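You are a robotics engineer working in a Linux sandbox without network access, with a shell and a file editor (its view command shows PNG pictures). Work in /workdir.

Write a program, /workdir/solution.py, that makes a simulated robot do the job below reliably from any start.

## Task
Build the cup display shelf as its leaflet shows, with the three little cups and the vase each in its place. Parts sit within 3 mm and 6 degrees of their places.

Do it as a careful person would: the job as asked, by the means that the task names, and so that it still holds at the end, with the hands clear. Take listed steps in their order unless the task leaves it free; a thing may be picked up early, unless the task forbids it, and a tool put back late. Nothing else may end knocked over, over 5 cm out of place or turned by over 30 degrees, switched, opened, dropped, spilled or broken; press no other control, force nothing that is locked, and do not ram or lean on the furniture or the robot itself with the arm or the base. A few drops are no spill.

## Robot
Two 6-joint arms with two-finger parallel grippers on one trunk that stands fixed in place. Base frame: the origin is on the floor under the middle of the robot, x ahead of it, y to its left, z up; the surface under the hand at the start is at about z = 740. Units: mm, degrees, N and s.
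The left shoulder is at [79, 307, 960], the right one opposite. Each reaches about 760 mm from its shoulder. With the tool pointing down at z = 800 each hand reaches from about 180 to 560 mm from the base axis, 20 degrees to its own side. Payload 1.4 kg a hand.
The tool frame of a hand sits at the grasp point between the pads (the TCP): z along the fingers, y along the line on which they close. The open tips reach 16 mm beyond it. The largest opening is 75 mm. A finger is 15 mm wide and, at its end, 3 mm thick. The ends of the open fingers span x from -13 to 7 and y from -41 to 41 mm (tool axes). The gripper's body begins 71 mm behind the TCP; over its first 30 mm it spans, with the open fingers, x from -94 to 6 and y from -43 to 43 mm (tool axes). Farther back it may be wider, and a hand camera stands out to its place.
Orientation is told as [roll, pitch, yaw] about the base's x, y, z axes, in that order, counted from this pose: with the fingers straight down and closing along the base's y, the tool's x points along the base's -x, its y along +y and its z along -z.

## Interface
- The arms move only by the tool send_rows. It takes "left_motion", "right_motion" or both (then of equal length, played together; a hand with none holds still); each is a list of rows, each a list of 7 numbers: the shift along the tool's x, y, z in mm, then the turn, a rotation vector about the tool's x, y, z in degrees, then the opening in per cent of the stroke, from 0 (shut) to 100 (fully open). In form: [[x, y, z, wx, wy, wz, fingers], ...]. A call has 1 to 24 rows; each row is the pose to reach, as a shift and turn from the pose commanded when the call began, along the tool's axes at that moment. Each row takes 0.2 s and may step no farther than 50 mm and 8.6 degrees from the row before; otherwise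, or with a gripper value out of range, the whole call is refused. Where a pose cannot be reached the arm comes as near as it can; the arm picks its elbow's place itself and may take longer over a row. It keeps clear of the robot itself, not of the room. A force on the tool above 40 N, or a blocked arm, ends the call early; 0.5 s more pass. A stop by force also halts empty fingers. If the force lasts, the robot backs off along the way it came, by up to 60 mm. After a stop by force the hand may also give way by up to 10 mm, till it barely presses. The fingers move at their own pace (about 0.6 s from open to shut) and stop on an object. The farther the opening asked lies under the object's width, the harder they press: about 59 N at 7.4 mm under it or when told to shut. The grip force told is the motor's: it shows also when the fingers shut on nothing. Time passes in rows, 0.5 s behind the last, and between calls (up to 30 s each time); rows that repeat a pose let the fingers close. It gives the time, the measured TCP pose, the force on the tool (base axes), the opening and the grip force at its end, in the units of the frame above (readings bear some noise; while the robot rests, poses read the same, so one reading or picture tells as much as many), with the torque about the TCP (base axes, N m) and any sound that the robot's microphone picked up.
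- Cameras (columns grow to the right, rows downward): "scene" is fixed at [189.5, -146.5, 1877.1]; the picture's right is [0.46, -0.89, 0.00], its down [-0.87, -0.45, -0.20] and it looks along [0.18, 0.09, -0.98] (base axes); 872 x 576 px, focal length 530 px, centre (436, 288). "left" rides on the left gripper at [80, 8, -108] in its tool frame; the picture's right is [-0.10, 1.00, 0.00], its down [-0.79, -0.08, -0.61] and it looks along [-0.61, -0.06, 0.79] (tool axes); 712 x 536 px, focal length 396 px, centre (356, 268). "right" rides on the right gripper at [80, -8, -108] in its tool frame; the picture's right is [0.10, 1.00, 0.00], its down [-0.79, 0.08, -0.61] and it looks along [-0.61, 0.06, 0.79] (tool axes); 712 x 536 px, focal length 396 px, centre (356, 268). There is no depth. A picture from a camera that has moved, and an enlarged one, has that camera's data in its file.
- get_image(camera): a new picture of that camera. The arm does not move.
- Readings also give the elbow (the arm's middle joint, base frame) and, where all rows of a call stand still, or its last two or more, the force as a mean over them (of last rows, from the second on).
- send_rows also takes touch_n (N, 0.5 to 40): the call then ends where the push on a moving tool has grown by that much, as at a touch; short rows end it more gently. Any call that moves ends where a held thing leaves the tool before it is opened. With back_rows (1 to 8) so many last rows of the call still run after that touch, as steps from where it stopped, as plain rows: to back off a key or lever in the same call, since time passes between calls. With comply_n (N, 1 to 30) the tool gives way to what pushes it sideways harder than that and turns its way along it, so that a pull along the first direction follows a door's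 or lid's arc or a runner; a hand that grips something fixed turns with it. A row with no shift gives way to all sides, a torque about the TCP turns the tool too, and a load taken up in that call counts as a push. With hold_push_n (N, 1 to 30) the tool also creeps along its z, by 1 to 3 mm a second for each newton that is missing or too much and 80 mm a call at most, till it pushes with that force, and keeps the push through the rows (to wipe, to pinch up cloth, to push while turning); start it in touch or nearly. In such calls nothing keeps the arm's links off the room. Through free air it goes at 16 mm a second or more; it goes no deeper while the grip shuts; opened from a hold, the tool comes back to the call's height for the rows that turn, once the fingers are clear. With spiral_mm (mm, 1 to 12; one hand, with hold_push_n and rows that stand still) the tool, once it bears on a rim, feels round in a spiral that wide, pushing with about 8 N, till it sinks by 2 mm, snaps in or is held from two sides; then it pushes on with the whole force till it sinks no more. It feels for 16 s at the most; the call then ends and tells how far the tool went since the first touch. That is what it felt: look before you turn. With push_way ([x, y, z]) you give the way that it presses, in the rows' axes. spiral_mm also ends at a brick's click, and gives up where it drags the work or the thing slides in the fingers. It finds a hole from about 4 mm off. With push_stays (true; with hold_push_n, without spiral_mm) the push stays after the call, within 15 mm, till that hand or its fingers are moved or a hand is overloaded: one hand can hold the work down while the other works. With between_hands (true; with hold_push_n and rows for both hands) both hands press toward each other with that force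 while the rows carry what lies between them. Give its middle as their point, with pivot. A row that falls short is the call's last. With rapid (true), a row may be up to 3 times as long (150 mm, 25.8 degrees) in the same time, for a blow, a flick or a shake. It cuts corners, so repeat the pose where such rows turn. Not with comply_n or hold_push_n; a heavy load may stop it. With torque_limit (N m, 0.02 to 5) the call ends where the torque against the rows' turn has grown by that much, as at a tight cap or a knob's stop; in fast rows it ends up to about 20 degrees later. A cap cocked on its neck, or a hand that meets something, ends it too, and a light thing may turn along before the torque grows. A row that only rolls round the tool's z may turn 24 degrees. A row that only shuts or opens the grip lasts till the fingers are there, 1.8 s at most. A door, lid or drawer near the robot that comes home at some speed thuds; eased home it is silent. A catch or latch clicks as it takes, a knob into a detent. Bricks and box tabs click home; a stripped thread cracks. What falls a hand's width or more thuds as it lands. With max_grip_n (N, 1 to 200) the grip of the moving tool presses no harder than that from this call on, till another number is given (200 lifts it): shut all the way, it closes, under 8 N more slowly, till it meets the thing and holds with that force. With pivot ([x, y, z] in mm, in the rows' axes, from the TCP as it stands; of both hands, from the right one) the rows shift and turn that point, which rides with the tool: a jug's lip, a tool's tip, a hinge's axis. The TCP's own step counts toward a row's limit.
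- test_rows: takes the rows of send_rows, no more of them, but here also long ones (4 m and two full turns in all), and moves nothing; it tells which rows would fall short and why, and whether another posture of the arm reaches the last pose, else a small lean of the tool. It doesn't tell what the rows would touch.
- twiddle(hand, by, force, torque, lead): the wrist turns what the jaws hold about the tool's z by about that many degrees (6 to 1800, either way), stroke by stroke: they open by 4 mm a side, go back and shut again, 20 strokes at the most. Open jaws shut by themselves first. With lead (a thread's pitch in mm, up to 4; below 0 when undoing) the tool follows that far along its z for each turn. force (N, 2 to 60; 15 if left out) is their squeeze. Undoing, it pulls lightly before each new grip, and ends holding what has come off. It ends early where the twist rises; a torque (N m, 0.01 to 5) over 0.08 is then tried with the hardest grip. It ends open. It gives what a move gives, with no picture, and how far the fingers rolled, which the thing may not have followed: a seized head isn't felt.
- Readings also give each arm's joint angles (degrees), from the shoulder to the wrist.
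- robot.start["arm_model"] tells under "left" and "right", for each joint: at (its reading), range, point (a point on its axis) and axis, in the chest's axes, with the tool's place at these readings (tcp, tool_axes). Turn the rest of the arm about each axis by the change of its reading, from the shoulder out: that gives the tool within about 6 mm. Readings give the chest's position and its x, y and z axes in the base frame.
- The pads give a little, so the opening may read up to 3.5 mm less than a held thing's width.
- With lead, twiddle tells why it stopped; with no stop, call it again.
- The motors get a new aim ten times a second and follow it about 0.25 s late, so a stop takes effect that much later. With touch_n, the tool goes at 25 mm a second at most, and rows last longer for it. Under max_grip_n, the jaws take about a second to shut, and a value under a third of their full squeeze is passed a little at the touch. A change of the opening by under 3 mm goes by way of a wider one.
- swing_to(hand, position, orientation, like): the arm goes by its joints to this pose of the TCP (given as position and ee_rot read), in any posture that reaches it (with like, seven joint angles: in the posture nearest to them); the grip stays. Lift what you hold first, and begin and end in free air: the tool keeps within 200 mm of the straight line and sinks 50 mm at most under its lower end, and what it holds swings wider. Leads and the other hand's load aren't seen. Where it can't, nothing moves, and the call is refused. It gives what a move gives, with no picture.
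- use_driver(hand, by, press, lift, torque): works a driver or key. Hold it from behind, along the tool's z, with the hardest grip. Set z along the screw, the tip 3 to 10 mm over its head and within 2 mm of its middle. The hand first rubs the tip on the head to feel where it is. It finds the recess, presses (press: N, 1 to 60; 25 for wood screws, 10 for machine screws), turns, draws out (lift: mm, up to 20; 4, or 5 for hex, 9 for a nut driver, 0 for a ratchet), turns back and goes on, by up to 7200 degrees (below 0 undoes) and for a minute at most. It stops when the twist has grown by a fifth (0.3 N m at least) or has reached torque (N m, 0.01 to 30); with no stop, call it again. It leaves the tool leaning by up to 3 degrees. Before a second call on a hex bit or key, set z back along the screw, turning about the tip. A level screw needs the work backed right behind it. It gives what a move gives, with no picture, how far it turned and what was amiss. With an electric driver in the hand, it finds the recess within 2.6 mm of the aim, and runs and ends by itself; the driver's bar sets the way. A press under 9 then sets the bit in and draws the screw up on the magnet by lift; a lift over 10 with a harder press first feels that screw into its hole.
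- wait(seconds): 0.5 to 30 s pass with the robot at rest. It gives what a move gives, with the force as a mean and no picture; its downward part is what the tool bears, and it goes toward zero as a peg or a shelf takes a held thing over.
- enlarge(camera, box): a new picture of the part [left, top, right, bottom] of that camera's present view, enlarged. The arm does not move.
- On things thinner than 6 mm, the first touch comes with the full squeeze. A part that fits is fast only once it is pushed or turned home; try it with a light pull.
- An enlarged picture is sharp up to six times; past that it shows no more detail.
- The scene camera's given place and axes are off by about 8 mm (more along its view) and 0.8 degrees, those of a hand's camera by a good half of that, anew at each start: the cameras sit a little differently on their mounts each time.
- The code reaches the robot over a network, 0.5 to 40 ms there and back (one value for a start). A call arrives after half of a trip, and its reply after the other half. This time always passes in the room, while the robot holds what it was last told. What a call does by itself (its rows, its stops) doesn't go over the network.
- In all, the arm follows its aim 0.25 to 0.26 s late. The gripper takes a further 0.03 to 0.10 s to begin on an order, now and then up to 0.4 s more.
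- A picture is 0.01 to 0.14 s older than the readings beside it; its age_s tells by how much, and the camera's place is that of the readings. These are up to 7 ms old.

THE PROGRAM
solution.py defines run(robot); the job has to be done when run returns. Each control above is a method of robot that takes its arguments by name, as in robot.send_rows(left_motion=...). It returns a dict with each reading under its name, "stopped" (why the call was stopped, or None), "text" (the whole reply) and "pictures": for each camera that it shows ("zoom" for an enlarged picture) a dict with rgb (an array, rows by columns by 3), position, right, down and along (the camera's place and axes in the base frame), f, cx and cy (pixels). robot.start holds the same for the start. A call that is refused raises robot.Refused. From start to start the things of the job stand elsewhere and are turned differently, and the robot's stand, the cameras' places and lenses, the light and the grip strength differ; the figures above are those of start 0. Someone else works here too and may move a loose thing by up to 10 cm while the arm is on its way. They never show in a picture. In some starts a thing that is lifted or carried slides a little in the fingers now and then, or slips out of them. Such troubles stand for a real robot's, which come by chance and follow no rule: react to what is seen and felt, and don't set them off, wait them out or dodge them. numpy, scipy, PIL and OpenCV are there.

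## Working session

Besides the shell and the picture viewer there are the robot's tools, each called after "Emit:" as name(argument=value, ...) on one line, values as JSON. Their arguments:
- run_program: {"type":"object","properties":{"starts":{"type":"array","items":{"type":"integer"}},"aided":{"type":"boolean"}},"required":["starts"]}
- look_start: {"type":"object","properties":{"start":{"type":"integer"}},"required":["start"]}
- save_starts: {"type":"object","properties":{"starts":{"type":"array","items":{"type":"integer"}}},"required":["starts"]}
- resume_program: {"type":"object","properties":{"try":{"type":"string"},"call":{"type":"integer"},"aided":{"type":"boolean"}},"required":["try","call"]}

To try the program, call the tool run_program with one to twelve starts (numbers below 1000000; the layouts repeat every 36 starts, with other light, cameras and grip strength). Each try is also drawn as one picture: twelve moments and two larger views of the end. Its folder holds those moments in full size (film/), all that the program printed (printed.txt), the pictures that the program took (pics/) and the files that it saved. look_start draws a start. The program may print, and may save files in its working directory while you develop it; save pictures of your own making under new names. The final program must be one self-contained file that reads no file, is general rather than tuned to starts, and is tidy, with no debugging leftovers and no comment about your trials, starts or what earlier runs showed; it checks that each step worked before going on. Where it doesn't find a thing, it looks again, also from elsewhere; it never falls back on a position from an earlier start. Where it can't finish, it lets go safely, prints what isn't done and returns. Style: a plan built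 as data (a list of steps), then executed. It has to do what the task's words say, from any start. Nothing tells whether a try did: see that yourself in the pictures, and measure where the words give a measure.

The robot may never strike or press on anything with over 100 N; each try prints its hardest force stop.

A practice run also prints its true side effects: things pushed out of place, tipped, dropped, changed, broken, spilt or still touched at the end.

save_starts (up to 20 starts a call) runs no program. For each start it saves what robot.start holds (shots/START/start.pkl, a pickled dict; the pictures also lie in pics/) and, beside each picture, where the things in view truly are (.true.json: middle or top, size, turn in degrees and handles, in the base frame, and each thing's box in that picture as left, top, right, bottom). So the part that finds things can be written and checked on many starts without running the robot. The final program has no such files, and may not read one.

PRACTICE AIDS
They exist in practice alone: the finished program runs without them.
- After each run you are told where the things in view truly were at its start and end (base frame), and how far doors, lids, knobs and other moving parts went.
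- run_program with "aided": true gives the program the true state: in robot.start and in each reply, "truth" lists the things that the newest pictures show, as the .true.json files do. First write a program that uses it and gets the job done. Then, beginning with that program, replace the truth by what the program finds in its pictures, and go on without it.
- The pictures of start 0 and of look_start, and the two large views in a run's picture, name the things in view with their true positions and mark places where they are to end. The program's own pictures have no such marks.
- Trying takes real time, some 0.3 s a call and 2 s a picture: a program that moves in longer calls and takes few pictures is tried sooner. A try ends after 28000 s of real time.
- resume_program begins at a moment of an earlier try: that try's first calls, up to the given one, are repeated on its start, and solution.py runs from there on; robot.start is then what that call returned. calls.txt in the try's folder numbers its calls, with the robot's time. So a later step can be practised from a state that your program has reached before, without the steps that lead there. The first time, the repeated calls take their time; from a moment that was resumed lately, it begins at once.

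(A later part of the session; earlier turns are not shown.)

```bash
cd /workdir; cat src/e_*.py
```

```text
class Hand:
    """An arm with its gripper and camera, and the errors between its readings and its true pose."""

    def __init__(self, name, belief):
        self.name, self.side = name, SIDES[name]
        self.base = belief.add(np.eye(4), [9, 7, 5, 0.8, 0.9, 0])
        self.offsets = belief.add(np.zeros(6), [2] * 6)
        self.sag = belief.add([0, 0.2, 0, 0.8, 0.2, 0], [0, 0.5, 0.6, 0.6, 0.4, 0])
        self.drift = belief.add(np.zeros(6), DRIFT)
        self.flange = belief.add(shift(2, 0, -1.5), [1.5, 1, 1.5, 0.4, 0.4, 0.7])
        self.mount = belief.add(MOUNTS[name], [5, 4, 6, 0.4, 0.4, 0.4])
        self.grip = belief.add(shift(*PAD), np.zeros(6))
        self.shoulder = shift(60, 300 * self.side, 960)
        self.parking = np.array([60.0 * self.side, -10, 10, -15, 0, 0])
        self.q = self.width = self.part = self.grasp = self.hold = None

    def read(self, reply):
        T = shift(*reply[self.name + '_position'])
        T[:3, :3] = Rotation.from_euler('xyz', reply[self.name + '_ee_rot'], degrees=True).as_matrix()
        q = joint_angles(self.side, T @ DOWN)
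        told = np.delete(reply[self.name + '_joint angles'], 2) - np.array([0, 0, 90, 90, 90, 0])
        told *= (-self.side, 1, 1, 1, self.side, self.side)
        q += np.linalg.lstsq(np.r_[jacobian(self.side, q), np.eye(6)], np.r_[np.zeros(6), told - q], rcond=None)[0]
        if self.q is not None:
            way = np.abs(q - self.q).max()
            kept = np.exp(-way / 25)
            fresh = np.hypot(DRIFT * np.sqrt(1 - kept ** 2), PLAY * min(way / 0.3, 1))
            self.drift.restart(kept * self.drift.value, fresh, kept * self.drift.rows())
        self.q, self.width = q, reply[self.name + '_grip_width']

    @staticmethod
    def levers(q):
        """How gravity pulls on each joint."""
        a = q * DEG
        none, fore = 0 * a[..., 0], a[..., 1] + a[..., 2]
        return np.stack([none, np.sin(a[..., 1]), np.cos(fore), -np.sin(fore + a[..., 3]), -np.sin(a[..., 4]), none], -1)

    def true_angles(self, q):
        return q + self.offsets.value + self.drift.value + self.sag.value * self.levers(q)

    def stand(self):
        return self.shoulder @ self.base.value @ inv(self.shoulder)

    def pose(self, q=None):
        """The true pose of the tool at these readings."""
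        return self.stand() @ tool_pose(self.side, self.true_angles(self.q if q is None else q)) @ self.flange.value

    def readings(self, T):
        """The joint readings at which the tool truly has these poses."""
        a = joint_angles(self.side, inv(self.stand()) @ T @ inv(self.flange.value))
        q = 2 * a - self.true_angles(a)
        return q + a - self.true_angles(q)

    def balls(self, q=None):
        out = arm_balls(self.side, self.true_angles(self.q if q is None else q))
        out[..., :3] = moved(self.stand(), out[..., :3])
        return out

    def tool(self):
        a = self.true_angles(self.q)
        rows = self.offsets.rows() + self.drift.rows() + self.levers(self.q)[:, None] * self.sag.rows()
        arm = inv(self.shoulder) @ tool_pose(self.side, a), jacobian(self.side, a) @ rows
        return composed(composed((self.shoulder @ self.base.value, self.base.rows()), arm), self.flange.estimate())

    def camera(self):
        return composed(self.tool(), self.mount.estimate())

    def carried(self):
        """The pose of the held part in the tool's frame."""
        return self.grip.value @ self.hold


class Part:
    """A part of the kit.

    confirmed: a picture has shown it since it was last in question; missed_at: where it went missing;
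    haunts: the supports, and the places on them, that it last came from and was bound for.
    """

    def __init__(self, name, shape, belief):
        self.name, self.shape = name, shape
        self.guess = belief.add(shape.rests(False)[0], np.zeros(6))
        self.support = self.hand = self.last_fit = self.missed_at = None
        self.found = self.confirmed = self.fallen = False
        self.haunts = []
        self.tint = np.zeros(3)

    def estimate(self):
        if self.hand is None:
            return self.guess.estimate()
        held = composed(self.hand.tool(), self.hand.grip.estimate())
        return composed(held, (self.hand.hold, 0 * held[1]))

    @property
    def pose(self):
        return self.guess.value if self.hand is None else self.hand.pose() @ self.hand.carried()

    @property
    def middle(self):
        return moved(self.pose, self.shape.centre[None])[0]


DRIFT = np.array([0.14, 0.1, 0.1, 0.1, 0.12, 0.12])
PLAY = np.array([0.08, 0.04, 0.04, 0.05, 0.05, 0.05])
GRIPPED = [1.2, 0.5, 1.2, 0.8, 2, 0.8]
SEATED = [0.35, 0.35, 0.15, 0.15, 0.3, 0.9]
RATTLE = [0.08, 0.08, 0.02, 0.03, 0.08, 0.1]
NUDGED = np.array([2.5, 2.5, 0.1, 0.1, 0.1, 0])
UNSEATED = np.array([1, 1, 2, 1.5, 2.5, 1])
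TUMBLED = np.array([6, 6, 6, 8, 8, 8])
SLID = np.array([2.5, 0.3, 2.5, 0.6, 5, 0.6])
WORK_AREA = ((190, 760), (-600, 540))
LEAST_STEEPNESS = np.sin(28 * DEG)
CELL = 10
CELLS = grid(np.arange(170, 800, CELL), np.arange(-660, 600, CELL), [TABLE + 1])
CELL_COLUMNS = len(np.unique(CELLS[:, 1]))
GLAZES = {'green': (-0.09, 0.07), 'blue': (-0.1, -0.15), 'white': (0.025, 0.015)}


class Relief:
    """The heights of the table and of the parts on it."""
    CELL, ORIGIN, SIZE = 2, CELLS[0, :2], (650, 320)

    def __init__(self, parts):
        self.tops = np.full(self.SIZE, TABLE, np.float32)
        for corners in sorted((moved(p.pose, s.corners) for p in parts for s in p.shape.solids), key=lambda c: c[:, 2].max()):
            cv2.fillConvexPoly(self.tops, cv2.convexHull(self.cells(corners)), float(corners[:, 2].max()))

    def cells(self, points):
        return np.rint((points[..., :2] - self.ORIGIN) / self.CELL).astype(np.int32).clip(0, np.array(self.SIZE[::-1]) - 1)

    def heights(self, points):
        """How high each point is above what lies under it."""
        cells = self.cells(points)
        return points[..., 2] - self.tops[cells[..., 1], cells[..., 0]]


class View:
    """A picture together with the camera that took it."""

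    def __init__(self, world, data, hand):
        self.world, self.hand, self.picture = world, hand, Picture(data)
        self.camera = hand.camera if hand else world.scene.estimate
        table = moved(inv(self.camera()[0]), CELLS[::7])
        table = table[self.picture.holds(table)]
        self.picture.balance(self.picture.pixels(table[~self.fixed([]).hide(np.zeros(3), table)]))

    def carries(self, part):
        return bool(part.hand) and part.hand is self.hand

    def riding(self, without):
        """The solids that ride with the camera, in its frame."""
        if not self.hand:
            return []
        solids = [(s, T, 1.0) for s, T in gripper_solids(self.hand.width)]
        if self.hand.part and self.hand.part not in without:
            solids += [(s, self.hand.carried(), 1.0) for s in self.hand.part.shape.solids]
        return [(s, inv(self.hand.mount.value) @ T, grow) for s, T, grow in solids]

    def standing(self, without):
        """The other solids and balls that may hide something, in the room's frame."""
        solids, spheres = [(PLATFORM, np.eye(4), 5)], []
        for part in self.world.parts:
            if part.found and part not in without and not self.carries(part):
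                solids += [(s, T, -0.35) for T in [part.pose] for s in part.shape.solids]
        for hand in self.world.hands:
            spheres.append(hand.balls()[:8 if hand is self.hand else None] + (0, 0, 0, 4))
            if hand is not self.hand:
                solids += [(s, tool @ T, 4) for tool in [hand.pose()] for s, T in gripper_solids(hand.width)]
        return solids, np.concatenate(spheres)

    def fixed(self, without):
        return Screens(self.riding(without))

    def sight(self, parts):
        """A sight of these parts, as one group in the frame of the first."""
        stand = parts[0].pose
        group = [(part.shape, inv(stand) @ part.pose) for part in parts]
        return Sight(self.picture, group, stand, Screens(*self.standing(parts)), self.fixed(parts))

    def cover(self, without):
        """Which pixels show the robot or a part that is already known."""
        mask = np.zeros(self.picture.rgb.shape[:2], np.uint8)
        to_camera = inv(self.camera()[0])
        solids, spheres = self.standing(without)
        for solid, T, _ in self.riding(without) + [(s, to_camera @ T, grow) for s, T, grow in solids]:
            corners = moved(T, solid.corners)
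            if corners[:, 2].max() > 10:
                corners[:, 2] = corners[:, 2].clip(10)
                cv2.fillConvexPoly(mask, cv2.convexHull(self.picture.pixels(corners).astype(np.int32)), 1)
        for centre, radius in zip(moved(to_camera, spheres[:, :3]), spheres[:, 3]):
            if centre[2] > radius:
                u, v = self.picture.pixels(centre)
                cv2.circle(mask, (int(u), int(v)), int(radius * self.picture.f / centre[2]), 1, -1)
        return cv2.dilate(mask, np.ones((5, 5), np.uint8)) > 0

    def candidates(self, sight, rest, cover, around, relief=None):
        """A few poses on the table where the colours and the upper edges of a group fit the picture.

        With a relief, they may also be tilted, and rest on whatever lies there.
        """
        picture, to_camera = self.picture, inv(self.camera()[0])
        shape = sight.group[0][0]
        skins = [(s.colour, moved(rest @ T, s.core)) for s, T in sight.group]
        skins = [(colour, p[RANDOM.choice(len(p), max(20 // len(skins), 4))]) for colour, p in skins]
        lines = moved(rest, shape.edges if shape.profile is None else shape.outline(rest[2, :3] * 1e4))
        long = length(lines[:, 1] - lines[:, 0])
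        lines = lines[RANDOM.choice(len(lines), 300, p=long / long.sum())]
        ways = unit(lines[:, 1] - lines[:, 0])
        rim = lines[:, 0] + RANDOM.random((300, 1)) * (lines[:, 1] - lines[:, 0])
        upper = (shape.distance(moved(inv(rest), rim + (0, 0, 2.5))) > 0.4) & (np.abs(ways[:, 2]) < 0.9)
        rim, ways = rim[upper][:36], ways[upper][:36]

        middle = moved(rest, shape.centre[None])[0]
        bearing = moved(rest, thinned(shape.skin[::-1], shape.radius / 2.5))

        def poses(x):
            T = shift(x[:, 0], x[:, 1], 0) @ turn(Z, x[:, 2])
            if relief is None:
                return T
            T = T @ shift(*middle) @ turn(X, x[:, 3]) @ turn(Y, x[:, 4]) @ shift(*-middle)
            return shift(0, 0, -relief.heights(moved(T, bearing)).min(1)) @ T

        def merit(x, blur):
            T = to_camera @ poses(x)
            total = 0
            for colour, points in skins:
                local = moved(T, points)
                pixels = picture.pixels(local)
                hidden = cover[picture.cells(pixels)] | ~picture.holds(local)
                total += np.where(hidden, 0.3, picture.coloured(pixels, colour)).mean(1) / len(skins)
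            local = moved(T, rim)
            pixels = picture.pixels(local)
            normals = (picture.pixels(moved(T, rim + ways)) - pixels)[..., ::-1] * (-1, 1)
            gaps = picture.gap_to_edge(pixels, normals) * local[..., 2] / picture.f
            hidden = cover[picture.cells(pixels)] | ~picture.holds(local)
            return 0.6 * total + np.where(hidden, 0.25, 1 / (1 + (gaps / blur) ** 2)).mean(1)

        area = WORK_AREA if around is None else [(c - 140, c + 140) for c in around[:2]]
        spots = grid(*[np.arange(a, b, 5) for a, b in area], [middle[2]])
        spots = spots[unit(self.camera()[0][:3, 3] - spots)[:, 2] > LEAST_STEEPNESS]
        local = moved(to_camera, spots)
        pixels = picture.pixels(local)
        spots = spots[picture.holds(local) & ~cover[picture.cells(pixels)] & picture.coloured(pixels, shape.colour)]
        if len(spots) < 4:
            return []
        count = int(np.clip(len(spots) * 12, 1500, 7000))
        spots = RANDOM.normal(spots[RANDOM.choice(len(spots), count), :2], 0.15 * shape.radius)
        x = np.c_[spots, RANDOM.uniform(0, 360, count), RANDOM.laplace(0, 9, (count, 2))]
        for blur in (11, 8, 6, 4.5, 3.2, 2.2)[2 * (shape.radius < 100):]:
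            x = x[np.argsort(-merit(x, blur))]
            x = x[np.sort(np.unique(np.floor(x[:, :3] / (14, 14, 45)), axis=0, return_index=True)[1])[:int(blur * 12)]]
            step, brood = 0.7 * blur * np.r_[1, 1, np.array([70, 50, 50]) / shape.radius], 40 if relief else 14
            x = np.r_[x, np.repeat(x, brood, 0) + RANDOM.normal(size=(brood * len(x), 5)) * step]
        merits, out = merit(x, 2.0), []
        while len(out) < 3 and merits.max() > 0.8:
            best = x[merits.argmax()]
            out.append(poses(best[None])[0] @ rest)
            merits[length(x[:, :2] - best[:2]) < 0.5 * shape.radius] = 0
        return out


class World:
    """All parts, both arms and the fixed camera, kept up to date from pictures."""

    def __init__(self, start):
        self.belief = Belief()
        self.hands = [Hand(name, self.belief) for name in SIDES]
        self.read(start)
        data = start['pictures']['scene']
        camera = shift(*data['position'])
        camera[:3, :3] = Rotation.from_matrix(np.array([data['right'], data['down'], data['along']]).T).as_matrix()
        self.scene = self.belief.add(camera, [6, 6, 9, 0.6, 0.6, 0.6])
        self.parts = [Part(name, shape, self.belief) for name, shape in KIT]
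        self.plinth, self.holder = self.parts[:2]
        for (x, y), shape in HOLDER_SLOTS.items():
            if shape:
                upright = next(p for p in self.parts if p.shape is shape and not p.support)
                self.rest_on(upright, self.holder, self.holder.pose @ shift(x, y, HOLDER.top), [0.6, 0.6, 0.1, 0.3, 0.5, 2])
        self.bare, self.seen = np.zeros(len(CELLS)), np.zeros(len(CELLS))
        self.walls, self.kit_area = [box((570, 900), (-900, 900), (TABLE, TABLE + 330))], None
        self.failures = []

    @property
    def floor(self):
        """The height that the arms stay above: that of the tallest part, while its place is not known."""
        return TABLE if self.kit_area and self.holder.found else TABLE + 150

    def read(self, reply):
        self.reply = reply
        for hand in self.hands:
            hand.read(reply)
            if hand.part and hand.width < 0.4 * hand.grasp.width:
                self.lose(hand.part)

    def fix_frame(self):
        """Ties the frame to the arms' bases, since no picture can tell a shift of everything at once."""
        left, right = [hand.base.rows() for hand in self.hands]
        self.belief.fix(np.array([left[X], right[X], left[Y] + right[Y]]))

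    def other(self, hand):
        return self.hands[hand is self.hands[0]]

    def standing(self, without=None):
        """The parts whose places are known and that are not in a hand."""
        return [p for p in self.parts if p.found and p.hand is None and p is not without]

    def family(self, part):
        """A part and everything that stands on it."""
        return [part] + [p for child in self.parts if child.support is part for p in self.family(child)]

    def base_of(self, part):
        return self.base_of(part.support) if part.support else part

    def rest_on(self, part, support, pose, sigma):
        part.support = support
        part.guess.restart(pose, sigma, adjoint(inv(pose) @ support.pose) @ support.guess.rows() if support else None)

    def take(self, hand, part, grasp):
        """The fingers have shut on a part: they square it between them, but leave it free to lie off along the pads."""
        pads = part.pose @ grasp.pose @ shift(*PAD)
        off = between(pads, hand.pose() @ shift(*PAD)) * (1, 0, 1, 0, 1, 0)
        hand.grip.restart(shift(*PAD), GRIPPED)
        hand.part, hand.grasp, hand.hold = part, grasp, inv(grasp.pose @ shift(*PAD) @ motion(off))
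        part.haunts = []
        if part.support:
            part.haunts.append((part.support, inv(part.support.pose) @ part.pose))
            self.shake(part.support, 0.8, 0.4)
        part.hand, part.support = hand, None

    def leave(self, part, support, pose, sigma):
        hand = part.hand
        hand.part = part.hand = None
        part.confirmed = False
        self.rest_on(part, support, pose, sigma)

    def lose(self, part, fallen=True):
        if part.hand:
            self.leave(part, None, part.pose, np.zeros(6))
        for lost in self.family(part):
            lost.found = lost.confirmed = False
        part.support, part.missed_at = None, part.middle
        part.fallen |= fallen and bool(part.shape.grips)

    def shake(self, part, slide, swivel):
        """The part may have slid on the table by about so much, with all that stands on it."""
        rows = sum(p.guess.rows().T @ adjoint(inv(p.pose) @ shift(*part.middle)) for p in self.family(part))
        self.belief.cov += (rows * np.square([slide, slide, 0, 0, 0, swivel])) @ rows.T
        for rider in self.family(part)[1:]:
            rider.guess.loosen(RATTLE)

    def study(self, view):
        """Fits every part that the picture should show, the best visible first."""
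        camera = view.camera()[0]
        shown = []
        for part in self.parts:
            part.last_fit = None
            if part.found and view.picture.holds(moved(inv(camera) @ part.pose, part.shape.skin)).any():
                shown.append((len(view.sight([part]).samples(inv(camera) @ part.pose)[0]), part))
        doubtful = [part for count, part in sorted(shown, key=lambda s: -s[0]) if count >= 18]
        for _ in range(2):
            doubtful = [part for part in doubtful if not self.follow(view, part, 0.88 if view.carries(part) else part.shape.usual)]
        for part in doubtful:
            if part.found and part.last_fit and not part.last_fit.good:
                self.doubt(view, part)

    def follow(self, view, part, least, count=0):
        """Fits a part where it is believed to be; tells whether it matches so well, at so many points."""
        def predict():
            return relative(view.camera(), part.estimate())

        pose, rows = predict()
        sight = view.sight([part])
        fit = part.last_fit = sight.fit(pose, self.belief.spread(rows))
        if fit is None or fit.match < least or fit.count < count:
            return False
        fit.good = part.confirmed = True
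        self.belief.learn(predict, fit)
        if part.shape is CUP:
            wall = np.r_[ring(22.8, 24, 24), ring(21.8, 32, 24)]
            pixels = view.picture.pixels(moved(fit.pose, wall[sight.shown(fit.pose, wall)]))
            hues = view.picture.hues[view.picture.cells(pixels)][:, :2]
            part.tint += np.r_[hues.sum(0), len(hues)] * (view.picture.f / fit.pose[2, 3]) ** 2
        return True

    def suspects(self, view, part):
        """The guesses that may be off where a part fits badly: by how much, and what a better fit has to gain."""
        if part.hand:
            return [(part.hand.grip, scale * SLID, 0.08) for scale in (1, 3)]
        suspects, fit = [], part.last_fit
        if view.hand and fit.count > 150 and not any(p.last_fit and p.last_fit.good for p in self.standing()):
            suspects.append((view.hand.drift, 4 * DRIFT, 0.15))
        if part.support and part.shape.profile is not None:
            suspects += [(part.guess, scale * NUDGED, 0.15) for scale in (1, 3)]
        elif part.support and fit.count > 120 and fit.match < 0.55:
            suspects += [(part.guess, scale * UNSEATED, 0.25) for scale in (1, 3)]
        return suspects

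    def doubt(self, view, part):
        """A part does not show well where it should.  It may have been moved, or only be hard to see."""
        fit, usual = part.last_fit, part.shape.usual
        for guess, sigma, gain in self.suspects(view, part) if fit.count > 50 else ():
            before = self.belief.cov.copy()
            guess.loosen(sigma)
            if self.follow(view, part, max(fit.match + gain, usual)):
                return
            self.belief.cov = before
        loose = part.support is None and part.hand is None
        if loose and self.detect(view, part, part.middle, fit.match + 0.12):
            return
        if not self.follow(view, part, np.clip(0.54, usual - 0.15, usual - 0.06)) and loose and fit.match < 0.45:
            unhidden = len(Sight(view.picture, [(part.shape, np.eye(4))]).samples(fit.pose)[0])
            if fit.count > max(45, 0.7 * unhidden) and (part.shape is CUP or view.sight([part]).colour_share(fit.pose) < 0.7):
                self.lose(part, fallen=False)

    def detect(self, view, part, around=None, least=0.0, tumbled=False):
        """Looks for a part on the table, anywhere or around a place; tells whether it was found.

        tumbled: it may also lie askew or on top of something.
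        """
        family, shape = self.family(part), part.shape
        sight, cover = view.sight(family), view.cover(self.parts if tumbled else family)
        if tumbled:
            sight.around = Screens(*view.standing(self.parts))
        relief = Relief(self.standing(part)) if tumbled else None
        poses = [pose for rest in shape.rests(part.fallen) for pose in view.candidates(sight, rest, cover, around, relief)]
        results = []
        for pose in poses + [pose @ HALF_TURN for pose in poses if len(shape.twins) == 1]:
            sight.stand = pose
            fit = self.first_fit(view, sight, tumbled)
            if (fit and fit.match - 0.35 * max(0.85 - sight.colour_share(fit.pose), 0) > max(shape.usual + 0.04, least)
                    and self.has_room(family, view.camera()[0] @ fit.pose if tumbled else pose)
                    and (tumbled or self.stands_free(view, sight, cover))
                    and (shape is not PLINTH or self.right_way_round(sight, fit.pose))):
                results.append((fit.match, pose, fit))
        if not results:
            return False
        _, pose, fit = max(results, key=lambda r: r[0])
        change = pose @ inv(part.pose)
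        for p in family:
            p.guess.value, p.found = change @ p.guess.value, True
        if len(family) == 1:
            upright = [0, 0, *shape.wobble, 0] if pose[2, 2] > 0.9 else [0.5, 0.5, 0.5, 1, 1, 1]
            part.guess.restart(pose, TUMBLED if tumbled else upright)
        part.tint = np.zeros(3)
        self.shake(part, 40, 5 * shape.swivel(pose))
        self.belief.learn(lambda: relative(view.camera(), part.estimate()), fit)
        for p in family:
            self.follow(view, p, p.shape.usual - 0.05)
        return True

    def first_fit(self, view, sight, tumbled):
        """Fits a group at a place where it might stand; None unless most of it is in view."""
        (camera, rows), pose, shape = view.camera(), sight.stand, sight.group[0][0]
        level = adjoint(inv(pose) @ shift(*pose[:3, 3]))
        spread = level.T @ self.belief.spread(adjoint(inv(pose) @ camera) @ rows) @ level
        spread[[0, 1, 5]] = spread[:, [0, 1, 5]] = 0
        spread = level @ (spread + np.diag(np.square(TUMBLED if tumbled else [3, 3, 0, 0, 0, shape.swivel(pose)]))) @ level.T
        fit = sight.fit(inv(camera) @ pose, spread + np.diag(np.square([0, 0, *shape.wobble, 0])))
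        if fit and fit.match > shape.usual:
            whole = Sight(view.picture, sight.group).samples(fit.pose, anywhere=True)[0]
            return fit if fit.count > np.clip(0.72 * len(whole), 24, 240) else None

    def has_room(self, family, pose):
        """Whether a part at this pose would be clear of all that is known; a fallen one may reach into a wall's zone."""
        part = family[0]
        points = moved(pose, np.r_[part.shape.skin, [part.shape.centre]])
        outside = np.min([wall.distance(points) for wall in self.walls], 0) > -5
        if points[:, 2].min() < TABLE - 5 or self.kit_area and outside.mean() < (0.35 if part.fallen else 1):
            return False
        return all(p.shape.distance(moved(inv(p.pose), points)).min() > -5 for p in self.standing() if p not in family)

    def recall(self, view, part):
        """Looks for a lost part at the place that it came from, and at the one that it was bound for."""
        for support, local in part.haunts:
            self.rest_on(part, support, support.pose @ local, UNSEATED if part.shape.profile is None else 2 * NUDGED)
            vacant = all(length(p.middle - part.middle) > 10 for p in self.standing())
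            if support.found and vacant and self.follow(view, part, max(part.shape.usual, 0.65), count=60):
                part.found = True
                return True
            part.support = None
        return False

    @staticmethod
    def right_way_round(sight, pose):
        """Whether the plinth's middle slot, which lies off centre, is on the side where it should be."""
        if len(sight.group) > 1:
            return True
        points, picture = grid((PLINTH.slots[1], -PLINTH.slots[1]), (-5, 0, 5), [PLINTH.top]), sight.picture
        light = picture.hues[picture.cells(picture.pixels(moved(pose, points)))][:, 2]
        return sight.shown(pose, points).all() and light[:3].mean() < light[3:].mean() - 0.2

    @staticmethod
    def stands_free(view, sight, cover):
        """Whether a small thing is surrounded by table, and so is not a print or a piece of something else."""
        shape = sight.group[0][0]
        middle = moved(sight.stand, shape.centre[None])[0]
        local = moved(inv(view.camera()[0]), ring(shape.radius + 16, TABLE, 40) + (*middle[:2], 0))
        pixels = view.picture.pixels(local[view.picture.holds(local)])
        pixels = pixels[~cover[view.picture.cells(pixels)]]
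        return shape.radius > 60 or len(pixels) < 5 or view.picture.coloured(pixels, 'table').mean() > 0.4

    def detect_missing(self, view):
        failed = []
        for part in self.parts:
            if not part.found and part.support is None and (part.fallen or part.shape not in failed):
                if not (self.recall(view, part) or self.detect(view, part)
                        or part.fallen and self.detect(view, part, part.missed_at, 0.72, tumbled=True)):
                    failed.append(part.shape)

    def find_camera(self, view):
        """Learns where a hand's camera sits from the outline of the fingers."""
        mount = view.hand.mount

        def predict():
            return relative(mount.estimate(), (np.eye(4), 0 * mount.rows()))

        pose, rows = predict()
        fit = Sight(view.picture, [(Fingers(view.hand.width), np.eye(4))]).fit(pose, self.belief.spread(rows))
        if fit and fit.match > 0.75:
            self.belief.learn(predict, fit)
        return bool(fit and fit.match > 0.75)

    def map_table(self, view):
        """Counts for each cell of the table how often it was in view, and how often it looked bare."""
        picture, local = view.picture, moved(inv(view.camera()[0]), CELLS)
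        pixels = picture.pixels(local)
        cover = cv2.dilate(view.cover([]).astype(np.uint8), np.ones((13, 13), np.uint8))
        seen = picture.holds(local) & (cover[picture.cells(pixels)] == 0)
        gap = np.min([picture.gap_to_edge(pixels, np.array(n)) for n in ((1, 0), (1, 1), (0, 1), (-1, 1))], 0)
        self.seen += seen
        self.bare += seen & picture.coloured(pixels, 'table') & (gap * local[:, 2] / picture.f > 0.6 * CELL)

    def find_walls(self):
        """Whatever stands behind the work area is taken as a wall that begins where the bare table ends."""
        xs, ys = np.unique(CELLS[:, 0]), np.unique(CELLS[:, 1])
        taken = ((self.bare < 0.5 * self.seen) & (CELLS[:, 0] > 520)).reshape(len(xs), len(ys))
        front = np.where(taken.any(0), xs[taken.argmax(0)], xs[-1])
        nearest = max(p.middle[0] for p in self.parts if p.found) + 25
        spread = np.concatenate([moved(p.pose, p.shape.corners) for p in self.parts if p.found])
        self.kit_area = box(*np.array([spread.min(0), spread.max(0)]).T[:2], (0, 2 * TABLE))
        self.walls = []
        for i in range(0, len(ys), 9):
            x = max(np.median(front[max(i - 2, 0):i + 11]), nearest)
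            lean = [(x + far + 0.15 * z, y, TABLE + z) for far in (0, 300) for y in (ys[i], ys[i] + 90) for z in (0, 310)]
            self.walls.append(Solid(lean))

    def cup(self, glaze):
        """The cup whose colour is most like this glaze, given that each glaze occurs once."""
        cups = [p for p in self.parts if p.shape is CUP]
        tints = np.array([p.tint[:2] / max(p.tint[2], 1e-6) for p in cups])
        order = max(itertools.permutations(GLAZES), key=lambda names: (tints * [GLAZES[n] for n in names]).sum())
        return cups[order.index(glaze)]


KIT = [('plinth', PLINTH), ('holder', HOLDER), ('four-slot board', FOUR_SLOT), ('three-slot board', THREE_SLOT),
       ('top board', TOP_BOARD), ('vase', VASE)] + [('tall upright', TALL)] * 2 + [('short upright', SHORT)] * 4 \
    + [('crest', CREST)] * 2 + [('cup', CUP)] * 3
```

```bash
cd /workdir; cat src/g_*.py
```

```text
# ---------------------------------------------------------------- moving an arm

FRICTION = np.array([0.37, 0.3, 0.8, 0.72, 0.65, 0.59])
FRICTION_BY_REACH = np.array([0, 0.0028, 0, 0, 0, 0])
LEAST_MOVE = np.array([0.07, 0.04, 0.04, 0.04, 0.13, 0.2])
JOINT_GROUPS = grid(*[(0, 1)] * 4)[:, [0, 1, 1, 1, 2, 3]] > 0
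GROUP_SCATTER = JOINT_GROUPS @ np.square([0.45, 0.4, 0.4, 0.4, 0.3, 0.2])


class Setback(Exception):
    """Something did not go as planned; the step is taken up anew from what is seen."""


class Arm:
    """Drives a hand.  Its joints stick within a degree or so of their aim, so the aim leads by that much."""

    def __init__(self, robot, world, hand):
        self.robot, self.world, self.hand = robot, world, hand
        self.aim, self.opening = hand.q.copy(), 75.0
        self.droop, self.friction = np.array([0, 0.15, 0.25, -0.08, 0, 0]), FRICTION.copy()

    def send(self, path, **options):
        """Aims at these readings, one after the other."""
        side, path = self.hand.side, np.r_[[self.aim], path - self.droop]
        loaded = [hand for hand in self.world.hands if hand.part]
        poses = tool_pose(side, path)
        steps = between(poses[:-1], poses[1:])
        counts = np.maximum(length(steps[:, :3]) / 45, length(steps[:, 3:]) / 7.2).astype(int) + 1
        path = np.concatenate([np.linspace(a, b, n + 1)[1:] for a, b, n in zip(path, path[1:], counts)])
        for aims in np.array_split(path, (len(path) + 23) // 24):
            rows = between(tool_pose(side, self.aim), tool_pose(side, aims))
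            rows = np.c_[rows, np.full(len(rows), self.opening / 0.75)]
            try:
                reply = self.robot.send_rows(**{self.hand.name + '_motion': rows.tolist()}, **options)
            except self.robot.Refused as refusal:
                raise Setback(str(refusal)) from refusal
            self.world.read(reply)
            self.aim = aims[-1]
            if reply['stopped'] or 'out of reach' in reply['text']:
                self.anchor()
                raise Setback(reply['stopped'] or 'the arm falls short')
            if not all(hand.part for hand in loaded):
                raise Setback('it has slipped out')

    def anchor(self):
        """After a stop the aim is not known, so it is set to where the arm is."""
        name, reply = self.hand.name, self.world.reply
        self.aim = self.hand.q.copy()
        with contextlib.suppress(self.robot.Refused):
            self.world.read(self.robot.swing_to(hand=name, position=reply[name + '_position'],
                                                orientation=reply[name + '_ee_rot'], like=reply[name + '_joint angles']))

    def led(self, path):
        """The aims that make the joints follow a path of readings."""
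        hand = self.hand
        moving = np.ptp(path, axis=0) > LEAST_MOVE
        reach = length(frames(hand.side, path[1:])[4][:, :2, 3] - hand.shoulder[:2, 3])
        lead = np.sign(np.diff(path, axis=0)) * (self.friction + FRICTION_BY_REACH * reach[:, None])
        return np.where(moving, path[1:] + lead, path[0])

    def follow(self, paths, free=True):
        """Goes along paths of readings; in free air it also learns how far the joints lag and droop."""
        aims, last = np.concatenate([self.led(path)[[*range(len(path) - 1), -1]] for path in paths]), paths[-1]
        self.send(np.r_[aims, aims[-1:], last[-1:]])
        if free:
            way = np.sign(last[-1] - last[-2]) * (np.ptp(last, axis=0) > LEAST_MOVE)
            short = 0.1 * (last[-1] - self.hand.q).clip(-0.5, 0.5) * np.abs(way)
            self.friction, self.droop = self.friction + short * way, self.droop - short
        else:
            self.hand.drift.loosen(0.7 * DRIFT)

    def travel(self, goal):
        """Goes to these readings along a path that keeps clear of everything."""
        world = self.world
        vias = Obstacles(world, self.hand, world.standing(), [world.other(self.hand).q]).route(goal)
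        if vias is None:
            raise Setback('no free path')
        legs = []
        for a, b in zip([self.hand.q] + vias, vias):
            share = np.linspace(0, 1, int(length((b - a) * JOINT_WEIGHTS) / 28) + 4)[:, None]
            legs.append(a + (b - a) * (share - 0.12 * np.sin(2 * np.pi * share)))
        self.follow(legs)

    def readings(self, tools):
        q = self.hand.readings(tools)
        if room_to_limits(np.atleast_2d(q)).min() < 0.5:
            raise Setback('out of reach')
        return q

    def slide(self, tool, free=True):
        """Goes straight to a pose of the tool."""
        start = self.hand.pose()
        way = between(start, tool)
        shares = np.linspace(0, 1, int(max(length(way[:3]) / 5, length(way[3:]) / 2)) + 3)
        shares = shares - 0.1 * np.sin(2 * np.pi * shares)
        self.follow([self.readings(np.array([start @ motion(way * share) for share in shares]))], free)

    def ease(self, tool, within, points, free=True):
        """Brings points that ride with the tool close to where they are at this pose.

        Each move of a joint scatters a little, so only the joints that are worth it are moved again.
        """
        hand, goal = self.hand, self.readings(tool)
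        if length((hand.pose() - tool)[:3, 3]) > 5:
            self.slide(tool, free)
        for _ in range(4):
            options = np.where(JOINT_GROUPS, goal, hand.q)
            misses = length((moved(hand.pose(options), points) - moved(tool, points)) * (1, 1, 0.45)).max(1)
            best = (misses ** 2 + GROUP_SCATTER).argmin()
            if misses[0] < within or best == 0:
                return
            self.follow([np.linspace(hand.q, options[best], 3)], free)

    def jaws(self, opening, **options):
        self.opening = opening
        self.send(np.array([self.aim + self.droop] * 2), **options)
```

```bash
cd /workdir; cat src/f_*.py
```

```text
# ---------------------------------------------------------------- planning grasps and paths

FAR = 60.0
HOVER = 35.0
LIFT = 42.0
TRANSIT_MARGIN = 28.0
EASY, HARD = 9.0, 13.0
# With the table below, the tool can lean by about 37 degrees one way and 53 the other: just enough for a quarter turn.
APPROACH_ANGLES = np.r_[np.arange(0, 360, 10), grid(range(0, 360, 90), (37.5, 52.5)).sum(1)]
JOINT_WEIGHTS = np.array([7.0, 6, 6, 4, 4, 2])


def ball_gap(these, those):
    these, those = these[..., None, :], those[..., None, :, :]
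    return (length(these[..., :3] - those[..., :3]) - these[..., 3] - those[..., 3]).min((-1, -2))


def gripper_ball(tools):
    centres = moved(tools, np.array([[-40.0, 0, -40]]))
    return np.concatenate([centres, np.full(centres.shape[:-1] + (1,), 80)], -1)


class Obstacles:
    """Everything that a hand has to keep clear of.  The other hand is parked, or else in the postures beside."""

    def __init__(self, world, hand, parts, beside=None):
        self.hand, self.floor, self.failures, other = hand, world.floor, world.failures, world.other(hand)
        beside = np.array([other.parking] if beside is None else beside)
        tools, posed = other.pose(beside), [(p.shape, p.pose) for p in parts]
        if other.part:
            posed += [(other.part.shape, tool @ other.carried()) for tool in tools]
        self.things = [(shape.hull, shape.solids, T, 0) for shape, T in posed]
        self.things += [(s, [s], np.eye(4), 6) for s in world.walls + [PLATFORM, POLE]]
        self.corners = np.concatenate([np.zeros((0, 3))] + [moved(T, shape.corners) for shape, T in posed])
        self.balls = np.concatenate([other.balls(beside), gripper_ball(tools)], 1).reshape(-1, 4)
        solids = [(s, T, -1.2) for shape, T in posed[:len(parts) + 1] for s in shape.solids]
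        solids += [(s, tools[0] @ T, 2) for s, T in gripper_solids(other.width)]
        self.screens = Screens(solids, other.balls(beside[0]))

    def gaps(self, points, radii=0.0):
        """How far each point or ball is from the nearest obstacle."""
        gaps = np.minimum(points[..., 2] - self.floor, FAR + radii)
        low, high = [f(points.reshape(-1, 3), 0) for f in (np.min, np.max)]
        for hull, solids, T, margin in self.things:
            corners = moved(T, hull.corners)
            if np.maximum(corners.min(0) - high, low - corners.max(0)).max() < gaps.max():
                local = moved(inv(T), points)
                near = hull.box_distance(local) - margin < gaps
                if near.any():
                    gaps[near] = np.minimum(gaps[near], np.min([s.distance(local[near]) for s in solids], 0) - margin)
        return gaps - radii

    def arm_gaps(self, q):
        arm = self.hand.balls(q)
        mutual = np.minimum(ball_gap(arm[..., 3:, :], self.balls) - 20, ball_gap(gripper_ball(self.hand.pose(q)), self.balls))
        own = ball_gap(arm[..., 17:, :], arm[..., :6, :]) - 45
        return np.min([self.gaps(arm[..., 3:, :3], arm[..., 3:, 3]).min(-1), mutual, own], 0)

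    def gripper_gap(self, tools, width):
        """The least distance of the gripper from any obstacle over these tool poses."""
        gap = self.gaps(moved(tools, gripper_points(width))).min()
        corners = moved(inv(tools), self.corners[length(self.corners - tools[0, :3, 3]) < 170])
        return min([gap] + [s.distance(corners - T[:3, 3]).min(initial=FAR) for s, T in gripper_solids(width)])

    def misgiving(self, tools):
        """A cost for tool poses that are like one at which something went wrong before."""
        cost = np.zeros(len(tools))
        for failed in self.failures:
            cost += EASY * np.exp(-length(between(failed, tools)) / 16)
        return cost

    def way_in(self, tool, grasp):
        """The least room for the open gripper on its way to a grasp."""
        backs = np.linspace(0, 1, 5) ** 1.3 * (grasp.depth + HOVER)
        return self.gripper_gap(tool @ shift(0, 0, -backs), grasp.opening)

    def clearances(self, q):
        """The room round the arm, its gripper and its load at each of these readings."""
        points = thinned(gripper_points(self.hand.width), 14)
        if self.hand.part:
            points = np.r_[points, moved(self.hand.carried(), thinned(self.hand.part.shape.skin, 12))]
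        return np.minimum(self.gaps(moved(self.hand.pose(q), points)).min(-1), self.arm_gaps(q))

    def route(self, goal):
        """Postures that lead from the present one to the goal along straight lines of the joints."""
        hand = self.hand
        ends = np.array([hand.q, goal])
        tight = self.clearances(ends)
        places = hand.pose(ends)[:, :3, 3]

        def free(a, b, margin):
            q = np.linspace(a, b, int(length((b - a) * JOINT_WEIGHTS) / 22) + 2)
            away = length(hand.pose(q)[:, None, :3, 3] - places)
            return (self.clearances(q) > (tight - 3 + 0.35 * away).min(1).clip(max=margin)).all()

        def tightened(path):
            for i in list(range(1, len(path) - 1)) * 3:
                nearer = (path[i - 1] + 3 * path[i] + path[i + 1]) / 5
                if free(path[i - 1], nearer, TRANSIT_MARGIN) and free(nearer, path[i + 1], TRANSIT_MARGIN):
                    path[i] = nearer
            return list(path[1:])

        if free(*ends, TRANSIT_MARGIN):
            return [goal]
        tools = hand.pose(ends)
        raised = [shift(0, 0, up) @ T @ turn(Y, tilt) for T in tools for up in (40, 90, 150) for tilt in (0, -12, 12)]
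        vias = hand.readings(np.array(raised))
        for margin, count in ((TRANSIT_MARGIN, 50), (TRANSIT_MARGIN * 0.7, 150), (TRANSIT_MARGIN * 0.4, 200)):
            share = RANDOM.uniform(-0.1, 1.1, (count, 1))
            extra = ends[0] + share * (ends[1] - ends[0]) + (0, -14, -10, 5, 0, 0) + RANDOM.normal(size=(count, 6)) * 12
            nodes = np.r_[vias, extra]
            nodes = nodes[room_to_limits(nodes) > 3]
            nodes = np.r_[ends, nodes[self.clearances(nodes) > min(margin, tight.min())]]
            costs, checked = length((nodes[:, None] - nodes) * JOINT_WEIGHTS) + 80, set()
            while len(checked) < 300:
                before = shortest_path(costs, indices=1, return_predecessors=True)[1]
                if before[0] < 0:
                    break
                path = [0]
                while path[-1] != 1:
                    path.append(before[path[-1]])
                for leg in set(zip(path, path[1:])) - checked:
                    checked.add(leg)
                    if not free(*nodes[list(leg)], margin):
                        costs[leg] = costs[leg[::-1]] = np.inf
                        break
                else:
                    return tightened(nodes[path])
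        return None


class Grasp:
    """The tool's pose in a part's frame and the part's width there.

    opening: that of the fingers on their way in and out; depth: how far back they are clear of the part.
    """

    def __init__(self, pose, width, opening, depth):
        self.pose, self.width, self.opening, self.depth = pose, width, opening, depth

    def back(self, way):
        return self.pose @ shift(0, 0, -way)


class Grasps:
    """Ways to grip a shape, each with a cost for how poor a hold it gives, and each at all the shape's twins."""
    known = {}

    def __init__(self, shape, grasps, costs):
        self.shape, self.all, self.costs = shape, grasps, np.array(costs)
        self.poses = shape.twins @ np.array([g.pose for g in grasps])[:, None]
        self.depths = np.array([g.depth for g in grasps])
        outlines = {w: thinned(gripper_points(w), 26) for w in {g.opening for g in grasps}}
        self.outlines = np.array([np.resize(outlines[g.opening], (90, 3)) for g in grasps])

    def one(self, kind, twin):
        grasp = self.all[kind]
        return Grasp(self.poses[kind, twin], grasp.width, grasp.opening, grasp.depth)

    @classmethod
    def of(cls, shape):
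        if shape not in cls.known:
            found, taken, backs = [], set(), np.arange(0, 100, 5.0)
            tips = moved(shift(0, 0, -backs), thinned(gripper_points(0), 8))
            for point, axis, width in shape.grips:
                in_slot = isinstance(shape, Board) and axis == X
                opening = min(width + (8.5 if in_slot else 20), 75)
                points = moved(shift(0, 0, -backs[:6:2]), gripper_points(opening))
                angles = np.arange(130, 235, 5) if in_slot else APPROACH_ANGLES
                jaws = shift(*point) @ turn(Z, 90 * (axis == X)) @ turn(Y, angles)
                for T in np.r_[jaws, jaws @ HALF_TURN] @ shift(*-PAD):
                    keys = {tuple(np.rint(twin[:3] * 9.7).ravel()) for twin in shape.twins @ T}
                    own = moved(inv(T), shape.corners)
                    if keys & taken or min(s.distance(own - at[:3, 3]).min() for s, at in gripper_solids(opening)) < 1.8:
                        continue
                    taken |= keys
                    gap = shape.distance(moved(T, points)).min()
                    if gap > 1.8:
                        depth = backs[(shape.hull.distance(moved(T, tips)).min(1) > 5).argmax()]
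                        cost = length(point - shape.centre) / 70 + 4 / gap + depth / 80
                        found.append((Grasp(T, width, opening, depth), cost))
            cls.known[shape] = cls(shape, *zip(*found))
        return cls.known[shape]


class Spot:
    """A pose in which a part can rest, with the cost of each hand, kind of grasp and twin there.

    The costs begin as rough figures and are settled one by one, when a plan needs them.
    onward is the same spot at the time when the part is taken from it again.
    """

    def __init__(self, pose, support=None, entry=0.0, toll=0.0):
        self.pose, self.support, self.entry, self.toll = pose, support, entry, toll
        self.costs = self.posture = self.settled = self.obstacles = self.grasps = None
        self.onward = self

    @staticmethod
    def stages(tools, depths):
        """The tool at the grasp, lifted from it and drawn back from it."""
        return np.stack([tools, shift(0, 0, LIFT) @ tools, tools @ shift(0, 0, -depths - HOVER)], -3)

    def rate(self, obstacles, grasps):
        self.obstacles, self.grasps, tools = obstacles, grasps, self.pose @ grasps.poses
        self.posture = np.full((len(obstacles),) + tools.shape[:2], np.inf)
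        self.costs, self.settled = self.posture.copy(), np.zeros(self.posture.shape, bool)
        likely = np.argwhere((moved(tools, PALM.corners)[..., 2].min(-1) > TABLE + 6) & (tools[..., 2, 2] < 0.1))
        for i, near in enumerate(obstacles):
            q = near.hand.readings(self.stages(tools[tuple(likely.T)], grasps.depths[likely[:, 0]]))
            room = room_to_limits(q).min(1)
            (kinds, twins), q, room = likely[room > 3].T, q[room > 3], room[room > 3]
            if len(kinds):
                tool = tools[kinds, twins]
                tilt, stretch = np.arccos(-tool[:, 2, 2].clip(-1, 1)) / DEG, (-15 - q[:, 0, 2]).clip(0)
                gaze = np.arcsin(unit((tool @ near.hand.mount.value - tool)[:, :3, 3])[:, 2]) / DEG
                posture = (tilt / 45) ** 2 + (stretch / 18) ** 2 + ((40 - gaze).clip(0) / 20) ** 2 + 3 * np.exp(-room / 6)
                posture += grasps.costs[kinds] / 2 + near.misgiving(tool)
                gap = near.gaps(moved(tool, grasps.outlines[kinds])).min(1)
                camera = near.gaps(moved(tool, ARM_BALLS[6][-2:, :3]), ARM_BALLS[6][-2:, 3]).min(1)
                rough = 1 + 5 / gap.clip(0.1) + 15 / camera.clip(0.1)
                self.posture[i, kinds, twins] = posture
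                self.costs[i, kinds, twins] = np.where((gap > 2) & (camera > 7), posture + rough, np.inf)
        return self

    def best(self, hand, kind):
        return hand, kind, self.costs[hand, kind].argmin()

    def settle(self, way):
        obstacles, grasp = self.obstacles[way[0]], self.grasps.one(*way[1:])
        tool = self.pose @ grasp.pose
        self.costs[way], self.settled[way] = np.inf, True
        gap = obstacles.way_in(tool, grasp)
        if gap > 2:
            shut = obstacles.gripper_gap(shift(0, 0, np.linspace(0, LIFT, 5)) @ tool, grasp.width)
            arm = obstacles.arm_gaps(obstacles.hand.readings(self.stages(tool, grasp.depth))).min()
            if shut > 2 and arm > 7:
                eye = (tool @ obstacles.hand.mount.value)[:3, 3]
                hidden = obstacles.screens.hide(eye, moved(self.pose, self.grasps.shape.core[::3])).mean()
                self.costs[way] = self.posture[way] + 5 / gap + 5 / shut + 15 / arm + 4 * hidden ** 2


class Leg:
    """One carry: a hand takes the part with a grasp, and sets it down at a spot as one of its twins."""

    def __init__(self, hand, kind, start, spot):
        grasps = start.grasps
        self.hand, self.spot = start.obstacles[hand].hand, spot
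        self.grasp = grasps.one(*start.best(hand, kind)[1:])
        self.twin = grasps.poses[spot.best(hand, kind)[1:]] @ inv(self.grasp.pose)


def cheapest_chain(*layers):
    """The cheapest way through one spot of each layer: its cost and its legs."""
    while True:
        spent, leaving, arriving = np.zeros((1, 1, 1)), [], []
        for here, there in zip(layers, layers[1:]):
            leaving.append(np.array([spot.onward.costs for spot in here]).min(-1) + spent)
            arriving.append(np.array([spot.costs + spot.toll for spot in there]).min(-1) + leaving[-1].min(0))
            spent = arriving[-1].min((1, 2), keepdims=True)
        if not np.isfinite(spent.min()):
            return None
        chain, to = [], spent.argmin()
        for k in reversed(range(len(leaving))):
            hand, kind = np.unravel_index(arriving[k][to].argmin(), arriving[k][to].shape)
            start = leaving[k][:, hand, kind].argmin()
            chain.insert(0, (hand, kind, layers[k][start].onward, layers[k + 1][to]))
            to = start
        ways = [(spot, spot.best(hand, kind)) for hand, kind, *spots in chain for spot in spots]
        if all(spot.settled[way] for spot, way in ways):
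            return spent.min(), [Leg(*link) for link in chain]
        for spot, way in ways:
            if not spot.settled[way]:
                spot.settle(way)


def stations(world, part, others):
    """Spots where a part may be put down, to be gripped anew."""
    shape, holder, spots = part.shape, world.holder, []
    obstacles = Obstacles(world, world.hands[0], others)
    obstacles.floor = 0
    if shape.tenon and holder.found:
        for x, y in HOLDER_SLOTS:
            pose = holder.pose @ shift(x, y, HOLDER.top)
            if obstacles.gaps(moved(pose, np.array([[0, 0, 20.0]])))[0] > 12:
                spots.append(Spot(pose, holder, TENON, toll=3))
    places = grid(np.arange(230, 600, 12), np.arange(-520, 520, 15), [0])
    bare = (world.bare > 0.6 * world.seen) | (world.seen == 0) & (world.kit_area.distance(CELLS) < 0)
    for rest in shape.rests(True)[isinstance(shape, Upright):]:
        round_ = shape.profile is not None and abs(rest[2, 2]) > 0.9
        wishes = grid((270, 350, 430), range(-420, 421, 70)) if round_ else grid((290, 420), range(-360, 361, 144))
        for yaw in range(0, 1 if round_ else 360 if rest[2, 2] < 0.9 else 180, 30):
            poses = shift(*places.T) @ turn(Z, yaw) @ rest
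            points = moved(poses, np.r_[thinned(shape.skin, 20), shape.hull.corners[::max(len(shape.hull.corners) // 8, 1)]])
            under = np.rint((points[..., :2] - CELLS[0, :2]) / CELL).astype(int)
            fine = bare[(under[..., 0] * CELL_COLUMNS + under[..., 1]).clip(0, len(CELLS) - 1)].mean(1) > 0.85
            if fine.any():
                poses, room = poses[fine], obstacles.gaps(points[fine]).min(1)
                merits = room - length(poses[:, :2, 3] - wishes[:, None]) / 3 - 1e3 * (room < 9)
                spots += [Spot(poses[i], toll=3 + 25 / room[i]) for i in set(merits.argmax(1)) if room[i] >= 9]
    return spots


class Imagined:
    """A part where it will be, or might be."""

    def __init__(self, shape, pose):
        self.shape, self.pose, self.middle = shape, pose, moved(pose, shape.centre[None])[0]


def can_rise(part, others):
    """Whether nothing is in the way of lifting a part straight up."""
    points = moved(shift(0, 0, np.linspace(14, LIFT, 6)) @ part.pose, part.shape.skin)
    near = [p for p in others if length(p.middle - part.middle) < 200]
    return all(p.shape.distance(moved(inv(p.pose), points)).min() > -2.5 for p in near)


def can_lift(world, part, others):
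    """Whether a hand could take a part out from among the others."""
    spots = [Spot(part.pose).rate([Obstacles(world, hand, others) for hand in world.hands], Grasps.of(part.shape))]
    return can_rise(part, others) and bool(cheapest_chain(spots, spots))


def plan_transfer(world, part, goal, others, later=None, shun=None):
    """How to bring a part to the goal spot among the others: its cost and its legs, by way of stations if need be.

    With later, the part goes to a station now, and on to the goal only when those things stand round it.
    It only goes to a station if there is no goal, or if it is already held and there is no easy way to the goal.
    Stations lie well away from the point to shun.
    """
    if part.hand:
        held = copy.copy(part.hand.grasp)
        held.pose = inv(part.hand.carried())
        hands, grasps = [part.hand], Grasps(part.shape, [held], [0])
    elif can_rise(part, others):
        hands, grasps = world.hands, Grasps.of(part.shape)
    else:
        return None

    def rated(spots, things):
        obstacles = [Obstacles(world, hand, things) for hand in hands]
        return [spot.rate(obstacles, grasps) for spot in spots]

    start = rated([Spot(part.pose, part.support)], others)
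    if part.hand:
        start[0].costs[:], start[0].settled[:] = 0, True
    goals = rated([goal], later or others) if goal else None
    direct = cheapest_chain(start, goals) if goal and not later else None
    if cost_of(direct) <= EASY:
        return direct
    stops = [spot for spot in stations(world, part, others) if shun is None or length(spot.pose[:2, 3] - shun[:2]) > 150]
    stops = last = rated(stops, others)
    if not stops:
        return direct
    if part.hand or not goal:
        return cheapest_chain(start, stops) or direct
    if later:
        last = [copy.copy(spot) for spot in stops]
        for spot, onward in zip(last, rated([Spot(spot.pose) for spot in stops], later)):
            spot.onward = onward
    return min(direct, cheapest_chain(start, last, goals), key=cost_of) or cheapest_chain(start, stops, last, goals)


def cost_of(plan):
    return plan[0] if plan else np.inf


def shoving_tool(world, part, way, far):
    """A hand, and the first and last pose of its tool, for a push with shut fingers that moves a part so far."""
    others, corners = world.standing(part), moved(part.pose, part.shape.corners)
    tips = np.r_[part.middle[:2], min(part.middle[2] - 1.5, corners[:, 2].min() + 10)] - np.outer(np.arange(0, 150, 2), way)
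    tip = tips[(part.shape.hull.distance(moved(inv(part.pose), tips)) > 14).argmax()]
    lean, roll = grid((5, 20, 35), range(0, 360, 20)).T
    for hand in sorted(world.hands, key=lambda hand: -hand.side * tip[1]):
        reach = tip - hand.shoulder[:3, 3]
        firsts = shift(*tip) @ turn(Z, np.arctan2(reach[1], reach[0]) / DEG) @ turn(Y, -lean) @ turn(Z, roll) @ DOWN @ shift(3, 0, -16)
        before, beside = Obstacles(world, hand, others + [part]), Obstacles(world, hand, others)
        for first in firsts:
            inward = first @ shift(0, 0, np.linspace(-2 * HOVER, 0, 6))
            along = shift(*np.outer(way, np.linspace(0, far + 10, 8))) @ first
            q = hand.readings(np.r_[inward[[0, -1]], along[-1:], along[-1:] @ shift(0, 0, -2 * HOVER)])
            if (room_to_limits(q).min() > 5 and q[:, 2].min() > -45 and beside.arm_gaps(q).min() > 10
                    and min(before.gripper_gap(inward, 0), beside.gripper_gap(along, 0)) > 2):
                return hand, first, along[-1]
    return None


def plan_shove(world, part):
    """A push that brings a part into the open, and whether it can be lifted then."""
    others, shoves, fallback = world.standing(part), [], None
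    level = Obstacles(world, world.hands[0], others)
    level.floor = 0
    for way in ring(1, 0, 18):
        gaps = level.gaps(moved(shift(*np.outer(way, np.linspace(0, 54, 10))) @ part.pose, part.shape.skin)).min(1)
        shoves += [(6 * i - 4 * min(gaps[i], 30) + 20 * way[0], way, 6 * i) for i in (5, 9) if gaps[1:i].min() > min(gaps[0] - 1, 6)]
    for _, way, far in sorted(shoves, key=cost_of):
        frees = can_lift(world, Imagined(part.shape, shift(*far * way) @ part.pose), others)
        shove = shoving_tool(world, part, way, far) if frees or not fallback else None
        if shove and frees:
            return shove, True
        fallback = fallback or shove
    return fallback, False


def viewpoint(world, hand, target, distance, used, subjects=(), beside=None):
    """The cost and the readings of a good posture for looking at a point, away from the camera places used.

    subjects: parts there that should show well; beside: the other hand's postures, if it is not parked.
    """
    steep, leeway = (50, 20) if subjects else (60, 15)
    draws = RANDOM.normal((0, steep, 0, 180, -10, 0), (60, leeway, 0.2, 45, 9, 9), (6000, 6))
    bearing, slope, far, roll, up, aside = draws.T
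    cameras = shift(*target) @ turn(Z, bearing - 90) @ turn(X, -90 - slope) @ shift(0, 0, -distance * np.exp(far))
    cameras = cameras @ turn(Z, roll) @ turn(X, up) @ turn(Y, aside)
    q = hand.readings(cameras @ inv(hand.mount.value))
    costs = ((slope - steep) / leeway) ** 2 + (5 * far) ** 2 + ((up + 9) / 9) ** 2 + (aside / 12) ** 2 + (bearing / 90) ** 2
    costs += np.nan_to_num((q[:, [0, 4, 5]] / (45, 35, 80)) ** 2).sum(1)
    for place in used:
        costs += 6 * np.exp(-length(cameras[:, :3, 3] - place) / (0.3 * distance))
    obstacles, order = Obstacles(world, hand, world.standing(), beside), np.argsort(costs)
    order, best = order[room_to_limits(q[order]) > 5], (np.inf, None)
    skins = [moved(part.pose, thinned(part.shape.skin, part.shape.radius / 4)) for part in subjects]
    for batch in np.array_split(order, 25) if len(order) >= 25 else ():
        for i in batch[obstacles.clearances(q[batch]) > 35][:12] if costs[batch[0]] < best[0] else ():
            hidden = [max(2 * obstacles.screens.hide(cameras[i, :3, 3], skin).mean() - 1, 0) for skin in skins]
            best = min(best, (costs[i] + 14 * np.square(hidden).sum() / max(len(skins), 1), q[i]), key=cost_of)
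    return best
```

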